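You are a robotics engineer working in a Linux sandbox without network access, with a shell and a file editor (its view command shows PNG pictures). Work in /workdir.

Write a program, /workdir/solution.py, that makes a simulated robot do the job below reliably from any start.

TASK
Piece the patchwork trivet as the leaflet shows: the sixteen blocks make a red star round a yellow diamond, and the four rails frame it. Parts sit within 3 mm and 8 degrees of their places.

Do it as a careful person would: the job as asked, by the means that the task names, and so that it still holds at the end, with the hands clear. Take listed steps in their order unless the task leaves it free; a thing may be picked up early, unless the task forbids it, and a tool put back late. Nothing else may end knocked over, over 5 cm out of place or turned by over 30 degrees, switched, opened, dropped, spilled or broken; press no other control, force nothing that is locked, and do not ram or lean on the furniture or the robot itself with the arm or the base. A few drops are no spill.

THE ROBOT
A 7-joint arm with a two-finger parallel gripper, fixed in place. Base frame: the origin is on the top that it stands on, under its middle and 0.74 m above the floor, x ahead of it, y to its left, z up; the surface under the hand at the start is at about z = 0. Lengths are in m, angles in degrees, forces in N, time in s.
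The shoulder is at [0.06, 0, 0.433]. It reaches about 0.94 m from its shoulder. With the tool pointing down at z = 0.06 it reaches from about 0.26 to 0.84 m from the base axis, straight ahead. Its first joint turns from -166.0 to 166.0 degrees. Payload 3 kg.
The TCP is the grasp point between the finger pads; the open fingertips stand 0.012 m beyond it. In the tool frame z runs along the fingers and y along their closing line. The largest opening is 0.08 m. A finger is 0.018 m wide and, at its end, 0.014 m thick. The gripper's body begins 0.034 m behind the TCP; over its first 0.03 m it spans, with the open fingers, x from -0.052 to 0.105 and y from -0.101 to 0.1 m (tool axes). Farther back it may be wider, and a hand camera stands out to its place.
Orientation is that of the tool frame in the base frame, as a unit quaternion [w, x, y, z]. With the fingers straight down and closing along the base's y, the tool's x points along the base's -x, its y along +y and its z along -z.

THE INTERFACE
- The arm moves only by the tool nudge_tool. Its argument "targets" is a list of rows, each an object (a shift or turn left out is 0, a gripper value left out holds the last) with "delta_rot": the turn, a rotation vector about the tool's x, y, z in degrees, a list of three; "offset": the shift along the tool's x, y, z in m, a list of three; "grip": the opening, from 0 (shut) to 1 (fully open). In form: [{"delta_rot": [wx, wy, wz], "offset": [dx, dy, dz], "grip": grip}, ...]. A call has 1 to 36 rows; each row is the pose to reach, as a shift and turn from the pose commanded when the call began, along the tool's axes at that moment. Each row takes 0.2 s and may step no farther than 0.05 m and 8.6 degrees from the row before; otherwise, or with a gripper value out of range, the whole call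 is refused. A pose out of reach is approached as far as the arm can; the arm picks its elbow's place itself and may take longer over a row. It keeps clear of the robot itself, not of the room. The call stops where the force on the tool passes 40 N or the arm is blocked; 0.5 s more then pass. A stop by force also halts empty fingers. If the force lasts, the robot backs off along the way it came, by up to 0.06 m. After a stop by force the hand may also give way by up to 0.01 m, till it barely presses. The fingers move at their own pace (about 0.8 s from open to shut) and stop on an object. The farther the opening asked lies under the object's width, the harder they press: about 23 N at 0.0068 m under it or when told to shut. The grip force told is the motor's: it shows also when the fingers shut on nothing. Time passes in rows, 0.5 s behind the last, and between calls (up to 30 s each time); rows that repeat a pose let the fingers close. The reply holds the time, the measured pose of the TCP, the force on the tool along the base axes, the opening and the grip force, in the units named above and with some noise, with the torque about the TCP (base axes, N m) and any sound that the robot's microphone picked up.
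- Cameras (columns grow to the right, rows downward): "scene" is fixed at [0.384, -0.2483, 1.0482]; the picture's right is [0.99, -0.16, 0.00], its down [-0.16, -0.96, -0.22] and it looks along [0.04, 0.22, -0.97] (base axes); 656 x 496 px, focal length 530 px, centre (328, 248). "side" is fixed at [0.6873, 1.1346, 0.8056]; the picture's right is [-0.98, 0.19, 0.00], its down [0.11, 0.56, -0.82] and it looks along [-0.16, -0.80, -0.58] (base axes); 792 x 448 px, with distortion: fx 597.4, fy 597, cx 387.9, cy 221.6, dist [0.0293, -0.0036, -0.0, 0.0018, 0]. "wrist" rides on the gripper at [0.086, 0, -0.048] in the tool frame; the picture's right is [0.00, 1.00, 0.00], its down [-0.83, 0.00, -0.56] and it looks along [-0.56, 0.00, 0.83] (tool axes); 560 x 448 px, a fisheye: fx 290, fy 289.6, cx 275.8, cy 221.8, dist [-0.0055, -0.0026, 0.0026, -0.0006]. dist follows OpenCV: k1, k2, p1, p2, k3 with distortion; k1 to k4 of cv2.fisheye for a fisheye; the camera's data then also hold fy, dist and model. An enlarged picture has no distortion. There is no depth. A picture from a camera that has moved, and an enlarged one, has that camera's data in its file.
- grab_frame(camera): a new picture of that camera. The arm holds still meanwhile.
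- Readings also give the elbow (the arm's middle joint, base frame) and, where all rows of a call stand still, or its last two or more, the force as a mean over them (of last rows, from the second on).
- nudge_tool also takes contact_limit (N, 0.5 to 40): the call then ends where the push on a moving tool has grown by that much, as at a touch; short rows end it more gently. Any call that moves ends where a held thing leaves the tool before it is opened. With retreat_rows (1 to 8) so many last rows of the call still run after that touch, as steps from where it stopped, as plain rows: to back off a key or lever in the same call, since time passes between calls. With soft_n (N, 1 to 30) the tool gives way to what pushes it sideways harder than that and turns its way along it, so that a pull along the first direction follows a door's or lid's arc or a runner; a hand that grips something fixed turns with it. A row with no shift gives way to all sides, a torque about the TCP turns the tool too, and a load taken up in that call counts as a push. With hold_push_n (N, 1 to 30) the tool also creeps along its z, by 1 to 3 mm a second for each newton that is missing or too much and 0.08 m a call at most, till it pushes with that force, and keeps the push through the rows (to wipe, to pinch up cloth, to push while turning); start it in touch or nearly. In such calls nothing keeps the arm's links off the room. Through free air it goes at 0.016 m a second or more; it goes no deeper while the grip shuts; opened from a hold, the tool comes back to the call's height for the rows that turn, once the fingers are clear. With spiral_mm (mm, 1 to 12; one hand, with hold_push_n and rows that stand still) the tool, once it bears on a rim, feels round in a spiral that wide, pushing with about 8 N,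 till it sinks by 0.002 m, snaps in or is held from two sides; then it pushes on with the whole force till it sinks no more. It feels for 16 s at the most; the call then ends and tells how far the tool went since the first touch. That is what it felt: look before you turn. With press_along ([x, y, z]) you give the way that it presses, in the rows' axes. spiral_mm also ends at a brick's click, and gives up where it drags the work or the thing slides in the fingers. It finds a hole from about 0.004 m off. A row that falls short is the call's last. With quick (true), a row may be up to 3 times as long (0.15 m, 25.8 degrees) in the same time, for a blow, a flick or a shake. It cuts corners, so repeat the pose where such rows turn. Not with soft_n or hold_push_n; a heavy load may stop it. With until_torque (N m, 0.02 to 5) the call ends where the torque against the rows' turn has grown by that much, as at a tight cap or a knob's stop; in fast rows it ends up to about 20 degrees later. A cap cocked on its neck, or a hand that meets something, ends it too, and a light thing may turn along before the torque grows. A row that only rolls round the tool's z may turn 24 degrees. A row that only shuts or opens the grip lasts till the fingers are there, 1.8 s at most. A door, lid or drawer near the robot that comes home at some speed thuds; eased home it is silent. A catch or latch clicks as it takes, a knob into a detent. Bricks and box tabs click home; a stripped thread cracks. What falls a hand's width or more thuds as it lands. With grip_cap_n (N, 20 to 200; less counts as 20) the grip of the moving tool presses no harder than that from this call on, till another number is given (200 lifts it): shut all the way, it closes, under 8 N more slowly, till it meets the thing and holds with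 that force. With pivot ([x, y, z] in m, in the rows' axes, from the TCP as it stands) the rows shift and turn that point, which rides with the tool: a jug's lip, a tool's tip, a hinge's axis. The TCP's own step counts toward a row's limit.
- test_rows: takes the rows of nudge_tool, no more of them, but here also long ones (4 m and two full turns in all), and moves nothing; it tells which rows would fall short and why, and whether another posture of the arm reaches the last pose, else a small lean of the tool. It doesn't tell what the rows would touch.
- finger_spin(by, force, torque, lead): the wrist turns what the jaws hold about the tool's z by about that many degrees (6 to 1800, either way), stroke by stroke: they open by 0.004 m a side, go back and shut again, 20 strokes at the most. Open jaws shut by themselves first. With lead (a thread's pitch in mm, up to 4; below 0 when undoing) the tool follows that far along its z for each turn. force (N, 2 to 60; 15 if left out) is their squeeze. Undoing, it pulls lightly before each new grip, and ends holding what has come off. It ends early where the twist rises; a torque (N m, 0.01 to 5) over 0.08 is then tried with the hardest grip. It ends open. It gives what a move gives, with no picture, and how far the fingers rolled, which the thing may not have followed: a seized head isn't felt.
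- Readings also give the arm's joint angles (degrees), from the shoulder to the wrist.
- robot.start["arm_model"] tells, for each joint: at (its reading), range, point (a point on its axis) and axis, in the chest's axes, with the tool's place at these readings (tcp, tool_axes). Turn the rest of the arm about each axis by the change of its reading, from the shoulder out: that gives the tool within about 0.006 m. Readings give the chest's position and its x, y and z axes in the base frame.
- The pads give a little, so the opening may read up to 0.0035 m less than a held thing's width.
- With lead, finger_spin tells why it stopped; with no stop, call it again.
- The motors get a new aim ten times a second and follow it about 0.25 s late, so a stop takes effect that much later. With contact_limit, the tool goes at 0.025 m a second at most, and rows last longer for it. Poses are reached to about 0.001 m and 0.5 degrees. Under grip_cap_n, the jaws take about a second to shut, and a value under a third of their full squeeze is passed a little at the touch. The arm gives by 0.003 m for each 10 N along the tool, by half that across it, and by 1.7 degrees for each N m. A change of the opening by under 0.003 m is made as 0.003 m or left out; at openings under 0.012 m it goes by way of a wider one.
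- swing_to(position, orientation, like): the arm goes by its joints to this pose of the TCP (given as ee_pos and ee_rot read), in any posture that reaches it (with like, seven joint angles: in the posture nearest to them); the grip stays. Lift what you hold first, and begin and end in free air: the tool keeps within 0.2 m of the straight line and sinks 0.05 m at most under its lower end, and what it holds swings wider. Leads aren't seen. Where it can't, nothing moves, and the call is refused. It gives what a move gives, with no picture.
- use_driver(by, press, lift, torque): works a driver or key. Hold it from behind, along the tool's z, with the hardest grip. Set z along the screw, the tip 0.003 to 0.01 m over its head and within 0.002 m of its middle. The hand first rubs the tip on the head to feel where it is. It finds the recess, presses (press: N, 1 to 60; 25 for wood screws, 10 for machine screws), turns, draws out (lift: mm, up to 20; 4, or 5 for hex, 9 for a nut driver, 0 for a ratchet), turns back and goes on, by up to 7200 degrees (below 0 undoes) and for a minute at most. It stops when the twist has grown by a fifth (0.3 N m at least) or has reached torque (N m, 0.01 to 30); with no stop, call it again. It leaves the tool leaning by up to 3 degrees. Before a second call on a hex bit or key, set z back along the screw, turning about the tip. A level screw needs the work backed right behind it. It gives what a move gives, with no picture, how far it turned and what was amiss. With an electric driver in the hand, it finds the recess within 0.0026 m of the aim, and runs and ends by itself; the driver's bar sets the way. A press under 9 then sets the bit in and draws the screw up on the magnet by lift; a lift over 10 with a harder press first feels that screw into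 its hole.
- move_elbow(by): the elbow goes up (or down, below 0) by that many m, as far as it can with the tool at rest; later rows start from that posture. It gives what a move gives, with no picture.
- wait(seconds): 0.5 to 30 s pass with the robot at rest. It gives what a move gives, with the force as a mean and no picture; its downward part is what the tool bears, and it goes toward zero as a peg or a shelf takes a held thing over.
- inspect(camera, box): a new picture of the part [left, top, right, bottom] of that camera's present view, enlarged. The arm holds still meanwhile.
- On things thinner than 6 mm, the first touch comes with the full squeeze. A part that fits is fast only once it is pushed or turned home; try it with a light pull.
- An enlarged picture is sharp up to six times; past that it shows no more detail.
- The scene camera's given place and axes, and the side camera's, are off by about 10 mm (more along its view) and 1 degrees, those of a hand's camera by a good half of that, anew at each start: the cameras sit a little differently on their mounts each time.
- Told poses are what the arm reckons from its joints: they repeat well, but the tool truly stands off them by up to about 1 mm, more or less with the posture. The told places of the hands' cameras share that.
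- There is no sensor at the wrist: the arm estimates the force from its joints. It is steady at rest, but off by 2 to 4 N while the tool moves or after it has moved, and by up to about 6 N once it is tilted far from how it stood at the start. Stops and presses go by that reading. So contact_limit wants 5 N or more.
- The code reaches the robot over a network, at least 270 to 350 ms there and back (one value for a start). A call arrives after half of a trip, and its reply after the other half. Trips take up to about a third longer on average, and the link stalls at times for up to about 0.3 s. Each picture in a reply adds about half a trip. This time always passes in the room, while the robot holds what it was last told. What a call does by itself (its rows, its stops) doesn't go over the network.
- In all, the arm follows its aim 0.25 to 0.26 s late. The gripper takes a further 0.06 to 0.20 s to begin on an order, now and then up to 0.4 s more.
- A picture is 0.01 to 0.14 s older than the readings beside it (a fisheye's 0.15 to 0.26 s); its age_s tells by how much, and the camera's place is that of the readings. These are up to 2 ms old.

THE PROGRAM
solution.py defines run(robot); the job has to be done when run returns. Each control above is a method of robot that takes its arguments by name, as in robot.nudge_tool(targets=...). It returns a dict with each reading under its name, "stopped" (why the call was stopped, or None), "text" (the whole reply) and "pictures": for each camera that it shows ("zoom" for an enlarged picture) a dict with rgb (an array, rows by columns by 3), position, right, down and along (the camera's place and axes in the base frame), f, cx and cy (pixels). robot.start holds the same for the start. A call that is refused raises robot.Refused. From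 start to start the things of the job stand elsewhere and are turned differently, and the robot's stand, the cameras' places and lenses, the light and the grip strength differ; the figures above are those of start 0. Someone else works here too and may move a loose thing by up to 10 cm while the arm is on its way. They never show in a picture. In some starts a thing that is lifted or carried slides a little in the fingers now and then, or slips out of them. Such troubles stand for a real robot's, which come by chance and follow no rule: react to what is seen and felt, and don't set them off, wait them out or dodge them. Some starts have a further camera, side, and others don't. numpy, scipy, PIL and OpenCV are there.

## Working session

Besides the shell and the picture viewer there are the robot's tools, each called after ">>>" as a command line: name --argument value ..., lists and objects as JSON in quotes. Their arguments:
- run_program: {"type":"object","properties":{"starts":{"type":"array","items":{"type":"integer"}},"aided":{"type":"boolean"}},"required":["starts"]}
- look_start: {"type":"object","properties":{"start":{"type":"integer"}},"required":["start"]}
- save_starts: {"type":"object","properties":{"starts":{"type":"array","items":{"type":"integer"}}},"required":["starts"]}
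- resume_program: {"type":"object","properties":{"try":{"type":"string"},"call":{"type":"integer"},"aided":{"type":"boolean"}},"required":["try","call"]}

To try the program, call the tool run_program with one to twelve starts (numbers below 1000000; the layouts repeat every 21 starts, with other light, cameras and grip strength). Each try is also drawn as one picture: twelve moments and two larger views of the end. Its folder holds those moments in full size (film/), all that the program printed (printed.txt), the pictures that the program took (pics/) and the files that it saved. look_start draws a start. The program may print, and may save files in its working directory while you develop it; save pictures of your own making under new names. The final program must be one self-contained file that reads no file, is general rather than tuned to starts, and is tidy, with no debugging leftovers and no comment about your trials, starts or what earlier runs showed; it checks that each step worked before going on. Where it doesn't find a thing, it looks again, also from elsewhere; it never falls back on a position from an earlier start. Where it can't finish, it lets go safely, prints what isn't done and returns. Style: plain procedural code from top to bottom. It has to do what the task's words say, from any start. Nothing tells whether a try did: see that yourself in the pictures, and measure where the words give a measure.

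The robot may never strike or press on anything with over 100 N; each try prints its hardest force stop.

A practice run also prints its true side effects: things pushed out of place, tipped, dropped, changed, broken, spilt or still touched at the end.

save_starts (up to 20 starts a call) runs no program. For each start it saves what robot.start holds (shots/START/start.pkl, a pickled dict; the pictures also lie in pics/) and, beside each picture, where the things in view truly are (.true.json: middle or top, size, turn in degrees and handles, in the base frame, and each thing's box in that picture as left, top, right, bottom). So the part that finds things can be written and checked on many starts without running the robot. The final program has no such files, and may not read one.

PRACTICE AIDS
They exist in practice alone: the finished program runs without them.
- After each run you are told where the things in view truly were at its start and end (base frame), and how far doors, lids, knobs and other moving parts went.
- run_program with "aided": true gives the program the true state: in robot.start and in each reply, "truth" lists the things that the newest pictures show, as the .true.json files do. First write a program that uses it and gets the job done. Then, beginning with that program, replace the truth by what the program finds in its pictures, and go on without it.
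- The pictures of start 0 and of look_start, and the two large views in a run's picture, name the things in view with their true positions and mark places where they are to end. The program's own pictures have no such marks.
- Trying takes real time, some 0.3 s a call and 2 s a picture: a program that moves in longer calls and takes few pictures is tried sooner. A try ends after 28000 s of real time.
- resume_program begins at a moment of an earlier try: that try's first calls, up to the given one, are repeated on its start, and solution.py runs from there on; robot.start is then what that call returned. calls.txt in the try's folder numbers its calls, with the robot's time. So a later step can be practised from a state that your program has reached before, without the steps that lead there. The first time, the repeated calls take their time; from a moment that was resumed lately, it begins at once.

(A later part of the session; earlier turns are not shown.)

View /workdir/tmp/a.png

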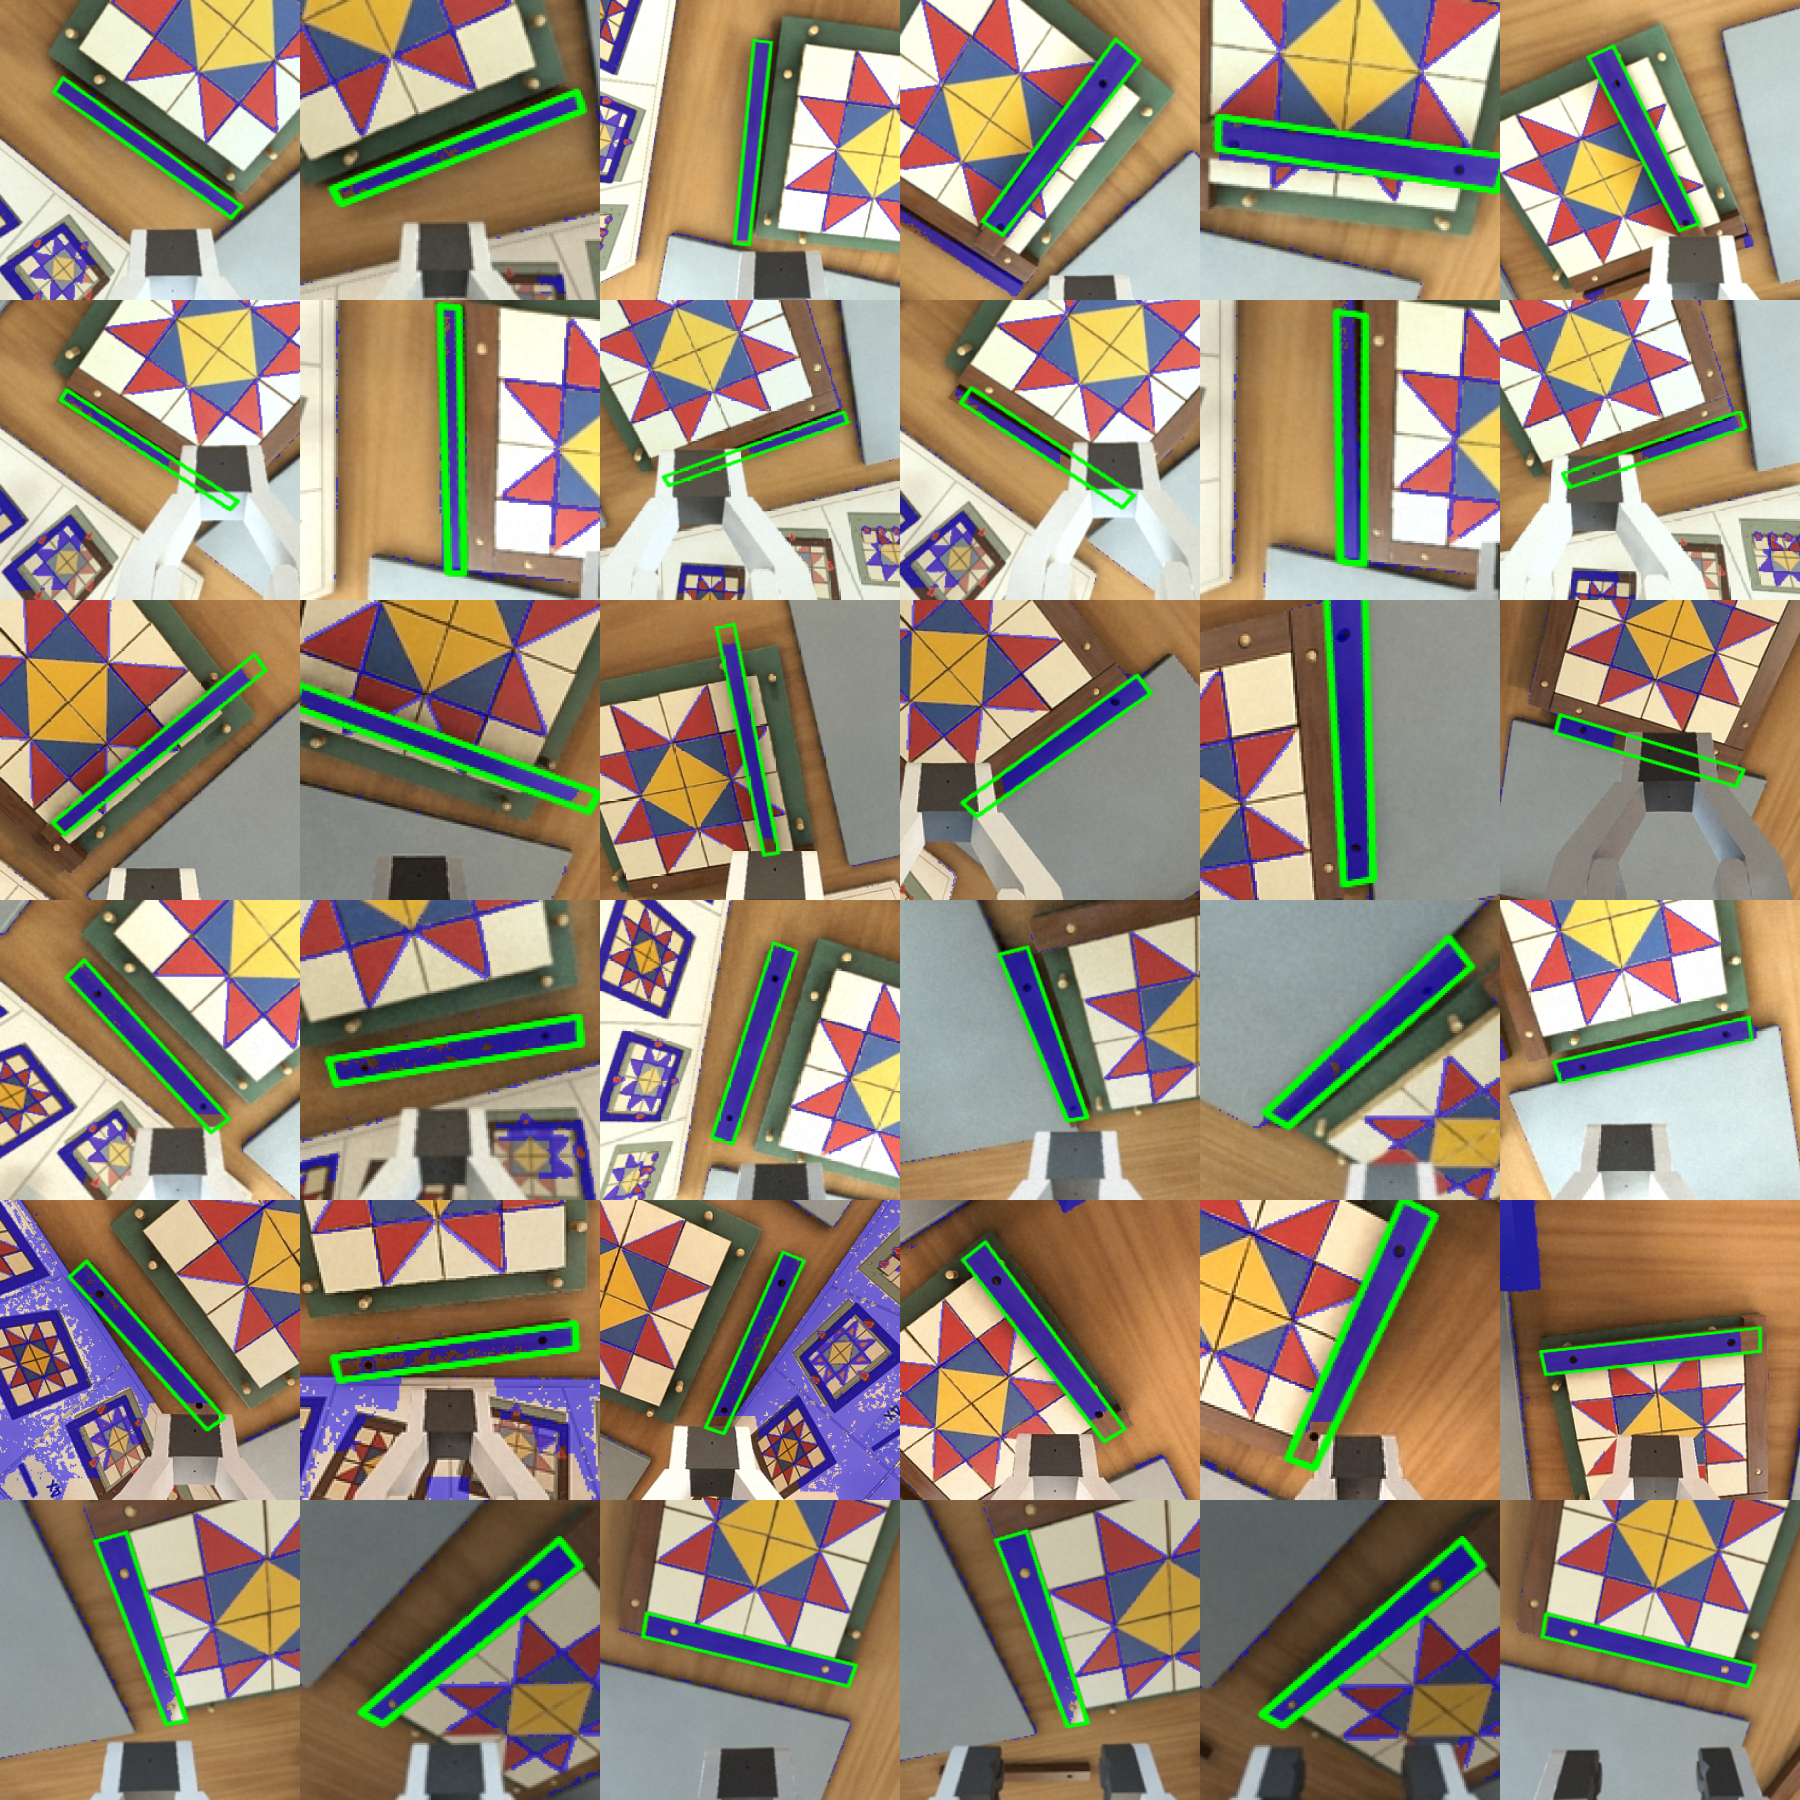

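```bash
cd /workdir && wc -l src/*.py && cat src/a_head.py src/b_cam.py src/c_board.py
```

```text
   147 src/a_head.py
   192 src/b_cam.py
   120 src/c_board.py
   117 src/d_map.py
   262 src/e_parts.py
   132 src/e_tumbled.py
   377 src/f_arm.py
   214 src/g_survey.py
   300 src/h_job.py
   374 src/i_seat.py
  2235 total
"""Piece the patchwork trivet: sixteen blocks row by row, then the four rails.

Everything is measured with the hand camera. Poses are 4x4 matrices in the base frame.
"""
import itertools

import cv2
import numpy as np
from scipy import ndimage
from scipy.optimize import least_squares
from scipy.spatial.transform import Rotation

# The kit, in metres. A part's frame is at the middle of its top face, z up; the
# coloured corner of a block (red or blue) lies towards (+x, +y). A block that lies
# upside down shows bare wood with a hole and is "blank"; one that leans is "tumbled".
UNNAMED = ("blank", "tumbled")
BOARD_HALF, BOARD_THICK = 0.1148, 0.011
PITCH = 0.046
BLOCK_HALF, BLOCK_THICK, BLOCK_CHAMFER = 0.0225, 0.014, 0.0015
PAINT_HALF, SOCKET_RADIUS = 0.0217, 0.0045
RAIL_HALF, RAIL_THICK = (0.103, 0.011), 0.014
RAIL_SEAT, HOLE_X, HOLE_RADIUS = (-0.0112, 0.1037), 0.075, 0.0043
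MAT_THICK = 0.008
PEG_GRIP = 0.051  # across the two tall pegs at a corner
SHORT_PEG, TALL_PEG = (0.0042, 0.0062, 0.002), (0.0037, 0.0162, 0.0015)  # radius, height, chamfer

# The robot.
SHOULDER = np.array([0.06, 0.0, 0.433])
TIP, FULL_OPEN = 0.012, 0.08
CAMERA_AT, CAMERA_LEAN = (0.086, 0.0, -0.048), 34.2
HAND_BOXES = (((-0.021, -0.102, -0.11), (0.021, 0.102, -0.035)), ((0.075, -0.015, -0.087), (0.108, 0.015, -0.047)),
              ((0.03, -0.007, -0.095), (0.07, 0.007, -0.066)), ((-0.053, -0.025, -0.085), (-0.027, 0.025, -0.045)))
PLATE = (-0.2, -0.135, 0.074), (0.155, 0.215, 0.103)  # the arm stands on it, and it overhangs the table
COLUMN_RADIUS, PEDESTAL_RADIUS = 0.075, 0.115

S = {}  # what is known so far: the latest readings, the parts, the map


class Slipped(RuntimeError):
    """The held part has left the fingers."""


# ---------------------------------------------------------------- geometry

def pose(at=(0, 0, 0), turn=(0, 0, 0)):
    """A pose from a place and a rotation vector in degrees."""
    T = np.eye(4)
    T[:3, :3] = Rotation.from_rotvec(np.array(turn, float), degrees=True).as_matrix()
    T[:3, 3] = at
    return T


def spin(degrees):
    return pose(turn=(0, 0, degrees))


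def inverse(T):
    return np.linalg.inv(T)


def raised(T, height):
    return pose((0, 0, height)) @ T


def carry(T, points):
    return np.asarray(points) @ T[:3, :3].T + T[:3, 3]


def carry_all(poses, points):
    """Points (P, 3) or (N, P, 3) carried by each of N poses."""
    return points @ poses[:, :3, :3].transpose(0, 2, 1) + poses[:, None, :3, 3]


def rotation_of(T):
    return Rotation.from_matrix(T[:3, :3]).as_rotvec(degrees=True)


def yaw_of(T):
    return np.degrees(np.arctan2(T[..., 1, 0], T[..., 0, 0]))


def tilt_of(T):
    return np.degrees(np.arccos(min(1.0, abs(T[2, 2]))))


def wrap(angle, period=360):
    return (angle + period / 2) % period - period / 2


def apart(A, B):
    """Level distance between two poses."""
    return np.linalg.norm(A[:2, 3] - B[:2, 3])


def azimuth(point):
    return np.degrees(np.arctan2(point[..., 1] - SHOULDER[1], point[..., 0] - SHOULDER[0]))


def radius_of(point):
    return np.linalg.norm(point[..., :2] - SHOULDER[:2], axis=-1)


def hand_pose(at, yaw, lean=0.0):
    """Fingers down, the camera's side towards yaw, leaning about the closing line."""
    return pose(at, (0, 0, yaw)) @ pose(turn=(180, 0, 0)) @ pose(turn=(0, lean, 0))


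def polar(radius, angle, z):
    return SHOULDER[0] + radius * np.cos(np.radians(angle)), radius * np.sin(np.radians(angle)), z


def camera_on_hand():
    return pose(CAMERA_AT, (0, -CAMERA_LEAN, 0)) @ spin(90)


def levelled(T, z):
    return pose((T[0, 3], T[1, 3], z), (0, 0, yaw_of(T)))


def like_turns(kind):
    """The turns after which a part looks the same."""
    return {"red": (0,), "blue": (0,), "rail": (0, 180)}.get(kind, (0, 90, 180, 270))


def half_size(kind):
    """Half length, half width and thickness of a part."""
    return (*RAIL_HALF, RAIL_THICK) if kind == "rail" else (BLOCK_HALF, BLOCK_HALF, BLOCK_THICK)


def box_of(kind, T):
    hx, hy, thick = half_size(kind)
    return T, np.array([-hx, -hy, -thick]), np.array([hx, hy, 0.0])


def box_points(low, high, step):
    """Points on a box's surface."""
    ticks = [np.linspace(a, b, int(np.ceil((b - a) / step - 1e-6)) + 1) for a, b in zip(low, high)]
    grid = np.stack(np.meshgrid(*ticks), -1).reshape(-1, 3)
    return grid[(np.isclose(grid, low) | np.isclose(grid, high)).any(1)]


def box_distance(points, T, low, high):
    local = (points - T[:3, 3]) @ T[:3, :3]
    gap = np.maximum(low - local, local - high)
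    return np.linalg.norm(np.maximum(gap, 0), axis=-1) + np.minimum(gap.max(-1), 0)


# ---------------------------------------------------------------- pictures

def make_view(picture, opening):
    told = np.eye(4)
    u, _, vt = np.linalg.svd(np.column_stack([picture[k] for k in ("right", "down", "along")]))
    told[:3, :3], told[:3, 3] = u @ vt, picture["position"]
    return {"rgb": np.ascontiguousarray(picture["rgb"]), "told": told, "opening": opening,
            "hand": told @ inverse(camera_on_hand()),
            "focal": np.array([picture["f"], picture.get("fy", picture["f"])]),
            "centre": np.array([picture["cx"], picture["cy"]]) - 0.5,
            "dist": picture["dist"] if picture.get("model") == "fisheye" else None}


def camera_of(view):
    """Where the camera truly was: its told pose, corrected by the measured mounting."""
    return view["told"] @ S["mount"]


def project(view, points):
    c = carry(inverse(camera_of(view)), points)
    if view["dist"] is None:
        scale = 1 / np.maximum(c[..., 2], 1e-6)
    else:
        r = np.hypot(c[..., 0], c[..., 1]) + 1e-12
        t = np.arctan2(r, c[..., 2])
        k, t2 = view["dist"], np.minimum(t * t, 2.0)
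        scale = t * (1 + t2 * (k[0] + t2 * (k[1] + t2 * (k[2] + t2 * k[3])))) / r
    return c[..., :2] * scale[..., None] * view["focal"] + view["centre"]


def finger_boxes(hand, opening):
    boxes = []
    for side in (-1, 1):
        for y0, y1, z0, z1 in ((0, 0.015, -0.009, TIP), (0.008, 0.024, -0.02, -0.004), (0.016, 0.034, -0.04, -0.014)):
            ys = sorted((side * (opening / 2 + y0), side * (opening / 2 + y1)))
            boxes.append((hand, np.array([-0.0095, ys[0], z0]), np.array([0.0095, ys[1], z1])))
    return boxes


def hidden(eye, points, boxes, margin):
    """Which points have one of the boxes between them and the eye."""
    out = np.zeros(points.shape[:-1], bool)
    for T, low, high in boxes:
        back = inverse(T)
        start = carry(back, eye)
        way = carry(back, points) - start
        way[np.abs(way) < 1e-9] = 1e-9
        a, b = (low - margin - start) / way, (high + margin - start) / way
        enter, leave = np.minimum(a, b).max(-1), np.maximum(a, b).min(-1)
        out |= (enter < leave) & (enter < 1) & (leave > 0)
    return out


def usable_pixels(view):
    """The part of a picture that shows the room: not the hand, nor the lens's dark rim."""
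    if "usable" not in view:
        rows, columns = view["rgb"].shape[:2]
        mask = np.zeros((rows, columns), np.uint8)
        mask[2:-2, 2:-2] = 1
        body = (view["hand"], np.array([-0.03, -0.1, -0.09]), np.array([0.03, 0.1, -0.033]))
        grid = np.stack(np.meshgrid([0, 1], np.linspace(0, 1, 9), [0, 1]), -1).reshape(-1, 3)
        for T, low, high in finger_boxes(view["hand"], view["opening"]) + [body]:
            margin = 0.001 if S.get("calibrated") else 0.007
            outline = project(view, carry(T, low - margin + grid * (high - low + 2 * margin)))
            cv2.fillConvexPoly(mask, cv2.convexHull(np.clip(outline, -2e4, 2e4).astype(np.int32)), 0)
        if view["dist"] is not None:
            v, u = np.ogrid[:rows, :columns]
            mask[np.hypot(u - view["centre"][0], v - view["centre"][1]) > 1.06 * view["focal"][0]] = 0
        view["usable"] = mask
    return view["usable"]


def sample(image, uv, how=cv2.INTER_LINEAR):
    uv = np.asarray(uv, np.float32)
    return cv2.remap(image, uv.reshape(-1, uv.shape[-2], 2), None, how)


def plan_view(view, T, half, step):
    """The picture laid flat on the xy plane of T (columns along x, rows along y), and where it is valid."""
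    n = int(round(half / step / 4))
    ticks = (np.arange(2 * n + 1) - n) * 4 * step
    x, y = np.meshgrid(ticks, ticks)
    coarse = project(view, carry(T, np.stack([x, y, 0 * x], -1))).astype(np.float32)
    fine = np.arange(8 * n + 1, dtype=np.float32) / 4
    uv = cv2.remap(np.clip(coarse, -1e4, 1e4), *np.meshgrid(fine, fine), cv2.INTER_LINEAR)
    shrink = step * view["focal"][0] / np.linalg.norm(camera_of(view)[:3, 3] - T[:3, 3])
    rgb = cv2.GaussianBlur(view["rgb"], (0, 0), shrink / 2) if shrink > 1.5 else view["rgb"]
    return sample(rgb, uv), sample(usable_pixels(view), uv, cv2.INTER_NEAREST) > 0


def plan_point(T, image, step, pixel):
    middle = (image.shape[0] - 1) / 2
    return carry(T, [(pixel[0] - middle) * step, (pixel[1] - middle) * step, 0.0])


def ratio(rgb, a, b):
    """How far channel a exceeds channel b, whatever the brightness."""
    rgb = np.asarray(rgb, np.float32)
    return (rgb[..., a] - rgb[..., b]) / (rgb[..., a] + rgb[..., b] + 12)


def colours_of(view):
    """The picture, weighted so that paint stands out against bare wood."""
    return view["rgb"].astype(np.float32) * np.float32([0.6, 0.8, 1.2])


def lightness(rgb):
    return np.log(rgb[..., 0] + np.float32(12))


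def is_green(rgb):
    return (ratio(rgb, 1, 0) > 0.06) & (ratio(rgb, 1, 2) > -0.03)


# ---------------------------------------------------------------- fitting a model's edges to a picture

def segment(a, b, inward, count, trim=0.1):
    """Points along a straight edge, each with its direction and the way into the plain side."""
    t = np.linspace(trim, 1 - trim, count)[:, None]
    a, b = np.array(a, float), np.array(b, float)
    return np.stack(np.broadcast_arrays(a + t * (b - a), (b - a) / np.linalg.norm(b - a), np.array(inward, float)), 1)


def circle(x, radius):
    """Points round a hole on the x axis, in the same form."""
    angles = np.linspace(0, 2 * np.pi, 16, endpoint=False)
    out = np.column_stack([np.cos(angles), np.sin(angles), 0 * angles])
    return np.stack([out * radius + (x, 0, 0), np.cross(out, (0, 0, 1)), out], 1)


def turned(edges, degrees):
    return edges @ spin(degrees)[:3, :3].T


def measure_edges(view, T, edges, feature, floor, reach, boxes):
    """Walk from the plain side across each edge and find the first clear change of colour."""
    points = carry(T, edges[:, 0])
    uv = project(view, points)
    along = project(view, points + 1e-4 * edges[:, 1] @ T[:3, :3].T) - uv
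    inward = project(view, points + 1e-4 * edges[:, 2] @ T[:3, :3].T) - uv
    along /= np.linalg.norm(along, axis=1, keepdims=True) + 1e-12
    normal = along[:, ::-1] * (1, -1)
    stretch = (normal * inward).sum(1) / 1e-4
    normal *= -np.sign(stretch)[:, None]
    span = np.clip(np.abs(stretch) * reach, 3.5, 45)
    t = np.arange(-np.ceil(span.max()) - 1, np.ceil(span.max()) + 1.1, 0.5)
    lines = uv[:, None] + normal[:, None] * t[:, None]
    inside = np.abs(t) <= span[:, None]
    profile = sum(sample(feature, lines + along[:, None] * k).reshape(len(uv), len(t), -1) for k in (-2, -1, 0, 1, 2)) / 5
    slope = ndimage.gaussian_filter1d(profile, 1.5, axis=1, order=1) * 2
    slope = (np.linalg.norm(slope, axis=2) if slope.shape[2] > 1 else -slope[..., 0]) * inside
    peaks = (slope >= np.roll(slope, 1, 1)) & (slope > np.roll(slope, -1, 1))
    peaks &= slope > np.maximum(floor, 0.35 * slope.max(1, keepdims=True))
    k = np.clip(peaks.argmax(1), 1, len(t) - 2)
    a, b, c = (slope[np.arange(len(uv)), k + d] for d in (-1, 0, 1))
    offset = t[k] + 0.25 * (a - c) / np.minimum(a - 2 * b + c, -1e-9)
    seen = (sample(usable_pixels(view), lines, cv2.INTER_NEAREST) > 0) | ~inside
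    seen = seen.all(1) & ~hidden(camera_of(view)[:3, 3], points, boxes, 0.0007)
    return seen, peaks.any(1), uv + normal * offset[:, None], normal


def fit_edges(view, T, model, reaches, spread, boxes=(), slack=0.0002):
    """Refine pose T so that the model's edges meet the picture's.

    model(T) lists (edges, feature image, weakest slope); spread is how far T may be off
    (x, y, z, then turns). Returns the pose and the share of the visible edge points that fit to within slack.
    """
    first, spread, change = T, np.array(spread, float), np.zeros(6)
    for reach in reaches:
        groups = [(e[:, 0], *measure_edges(view, T, e, f, floor, reach, boxes)) for e, f, floor in model(T)]
        points, seen, found, goal, normal = (np.concatenate(column) for column in zip(*groups))
        use = seen & found
        if use.sum() < 12:
            return first, 0.0
        points, goal, normal = points[use], goal[use], normal[use]
        pixel = np.median(np.linalg.norm(carry(T, points) - camera_of(view)[:3, 3], axis=1)) / view["focal"][0]
        tolerance = max(0.5, 0.00008 / pixel)

        def misfit(x):
            moved = first @ pose(x[:3] * spread[:3], x[3:] * spread[3:])
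            return ((project(view, carry(moved, points)) - goal) * normal).sum(1)

        for softness in np.geomspace(max(tolerance, reach / pixel / 2), tolerance, 5):
            error = misfit(change)
            slopes = np.column_stack([misfit(change + 1e-3 * d) - error for d in np.eye(6)]) / 1e-3
            weight = 1 / (1 + (error / softness) ** 2) ** 2 / softness ** 2
            stiffness = slopes.T @ (slopes * weight[:, None]) + np.eye(6)
            change = change - np.linalg.solve(stiffness, slopes.T @ (weight * error) + change)
        T = first @ pose(change[:3] * spread[:3], change[3:] * spread[3:])
    return T, (np.abs(misfit(change)) < max(1.25, slack / pixel)).sum() / seen.sum()


# ---------------------------------------------------------------- the board

def seats():
    """Every part's kind and place on the board, in the leaflet's order (the board's +y is its top)."""
    out = []
    for y in (1.5, 0.5, -0.5, -1.5):
        for x in (-1.5, -0.5, 0.5, 1.5):
            rim_x, rim_y = abs(x) > 1, abs(y) > 1
            kind = "cream" if rim_x and rim_y else "red" if rim_x or rim_y else "blue"
            corner = np.sign(x) * (-1 if rim_x else 1), np.sign(y) * (-1 if rim_y else 1)
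            turn = np.degrees(np.arctan2(corner[1], corner[0])) - 45
            out.append({"kind": kind, "at": pose((x * PITCH, y * PITCH, BLOCK_THICK), (0, 0, turn)), "filled": False})
    for side in range(4):
        out.append({"kind": "rail", "at": spin(90 * side) @ pose((*RAIL_SEAT, RAIL_THICK)), "filled": False})
    return out


def free_pegs():
    pegs = []
    for seat in S["seats"]:
        if seat["filled"]:
            continue
        if seat["kind"] == "rail":
            pegs += [(carry(seat["at"], (x, 0, 0))[:2], TALL_PEG) for x in (-HOLE_X, HOLE_X)]
        else:
            pegs.append((seat["at"][:2, 3], SHORT_PEG))
    return pegs


def peg_outline(eye, at, radius, height, chamfer):
    """Points of a peg's outline as seen from the eye, all in the board's frame."""
    angles = np.linspace(0, 2 * np.pi, 36, endpoint=False)
    ring = np.column_stack([np.cos(angles), np.sin(angles), 0 * angles])
    points = np.vstack([ring * r + (*at, z) for r, z in ((radius, 0), (radius, height - chamfer), (radius - chamfer, height))])
    sight = np.array([*at, height / 2]) - eye
    sight /= np.linalg.norm(sight)
    across = np.cross(sight, (0.001, 0, 1))
    across /= np.linalg.norm(across)
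    outward = ring[::3] @ np.array([across, np.cross(sight, across), sight])
    rays = (points - eye) / ((points - eye) @ sight)[:, None]
    return np.stack([points[(rays @ outward.T).argmax(0)], np.cross(sight, outward), outward], 1)


def board_model(view):
    green = cv2.GaussianBlur(ratio(view["rgb"], 1, 0), (0, 0), 0.6)
    seam = segment((-PAINT_HALF, PAINT_HALF, 0), (PAINT_HALF, -PAINT_HALF, 0), (0.707, 0.707, 0), 10, 0.17)
    seams = [seam @ seat["at"][:3, :3].T + [seat["at"][:3, 3], (0, 0, 0), (0, 0, 0)]
             for seat in S["seats"] if seat["filled"] and seat["kind"] in ("red", "blue")]
    seams = [(np.concatenate(seams), colours_of(view), 2.5)] if seams else []

    def model(T):
        eye = carry(inverse(T), camera_of(view)[:3, 3])
        edges = [peg_outline(eye, at, *size) for at, size in free_pegs()]
        for side in range(0, 360, 90):
            if turned(eye, -side)[1] < BOARD_HALF - 0.005:
                top = segment((-BOARD_HALF, BOARD_HALF, -0.0004), (BOARD_HALF, BOARD_HALF, -0.0004), (0, -1, 0), 24, 0.04)
                edges.append(turned(top, side))
        return [(np.concatenate(edges), green, 0.012)] + seams
    return model


def seated_boxes(T):
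    return [box_of(seat["kind"], T @ seat["at"]) for seat in S["seats"] if seat["filled"]]


def board_pattern(step):
    """What the board should now look like from above: green, red and blue, and a rim that is not green."""
    n = int(0.135 / step)
    x, y = np.meshgrid(*[np.arange(-n, n + 1) * step] * 2)
    pattern = np.zeros((*x.shape, 3), np.float32)
    pattern[..., 0] = np.where(np.maximum(abs(x), abs(y)) < BOARD_HALF, 1, -1)
    for seat in S["seats"]:
        if seat["filled"]:
            local = carry(inverse(seat["at"]), np.stack([x, y, 0 * x], -1))
            hx, hy, _ = half_size(seat["kind"])
            covered = (abs(local[..., 0]) < hx) & (abs(local[..., 1]) < hy)
            pattern[covered] = -0.5
            if seat["kind"] in ("red", "blue"):
                pattern[covered & (local[..., 0] + local[..., 1] > 0), 1 if seat["kind"] == "red" else 2] = 1
    return pattern


def spot_board(view, near, half, yaws):
    """Rough pose of the board within half of near, and how well it matches (1 is perfect)."""
    covered = np.mean([seat["filled"] for seat in S["seats"][:16]])
    step, plane = 0.004, pose((near[0], near[1], S["level"] + covered * BLOCK_THICK))
    rgb, valid = plan_view(view, plane, half + 0.17, step)
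    colours = np.dstack([is_green(rgb), ratio(rgb, 0, 1) - ratio(rgb, 1, 2) > 0.17, ratio(rgb, 2, 0) > 0.1]) * valid[..., None]
    pattern = np.pad(board_pattern(step), ((8, 8), (8, 8), (0, 0)))
    middle, best = (len(pattern) - 1) / 2, (-np.inf, None)
    for yaw in yaws:
        rotated = cv2.warpAffine(pattern, cv2.getRotationMatrix2D((middle, middle), -yaw, 1), pattern.shape[:2])
        _, score, _, pixel = cv2.minMaxLoc(cv2.matchTemplate(colours.astype(np.float32), rotated, cv2.TM_CCORR))
        if score > best[0]:
            best = score, pose(plan_point(plane, rgb, step, np.add(pixel, middle)), (0, 0, yaw))
    return levelled(best[1], S["level"]), best[0] / pattern.clip(0).sum()


def fit_board(view, T, reaches, spread, boxes=()):
    seated = [(at, low, high - (0, 0, 0.0022)) for at, low, high in seated_boxes(T)]
    return fit_edges(view, T, board_model(view), reaches, spread, seated + list(boxes))


def solve_mount(views, boards):
    """The camera's mounting for which all views agree on one level board at the known height."""
    corners = np.array([(x, y, 0) for x in (-0.08, 0.08) for y in (-0.08, 0.08)])
    in_camera = [carry(inverse(camera_of(v)) @ T, corners) for v, T in zip(views, boards)]

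    def unpack(x):
        return pose(x[:3], x[3:6]), pose((x[6], x[7], S["level"]), (0, 0, x[8]))

    def misfit(x):
        mount, board = unpack(x)
        gaps = [carry(v["told"] @ mount, c) - carry(board, corners) for v, c in zip(views, in_camera)]
        return np.concatenate([np.ravel(gaps) / 0.0005, x[:3] / 0.01, x[3:6] / 0.6])

    result = least_squares(misfit, [0, 0, 0, 0, 0, 0, *boards[0][:2, 3], yaw_of(boards[0])], loss="soft_l1", x_scale="jac")
    return (*unpack(result.x), 0.0005 * np.sqrt(np.mean(result.fun[:-6] ** 2)))
```

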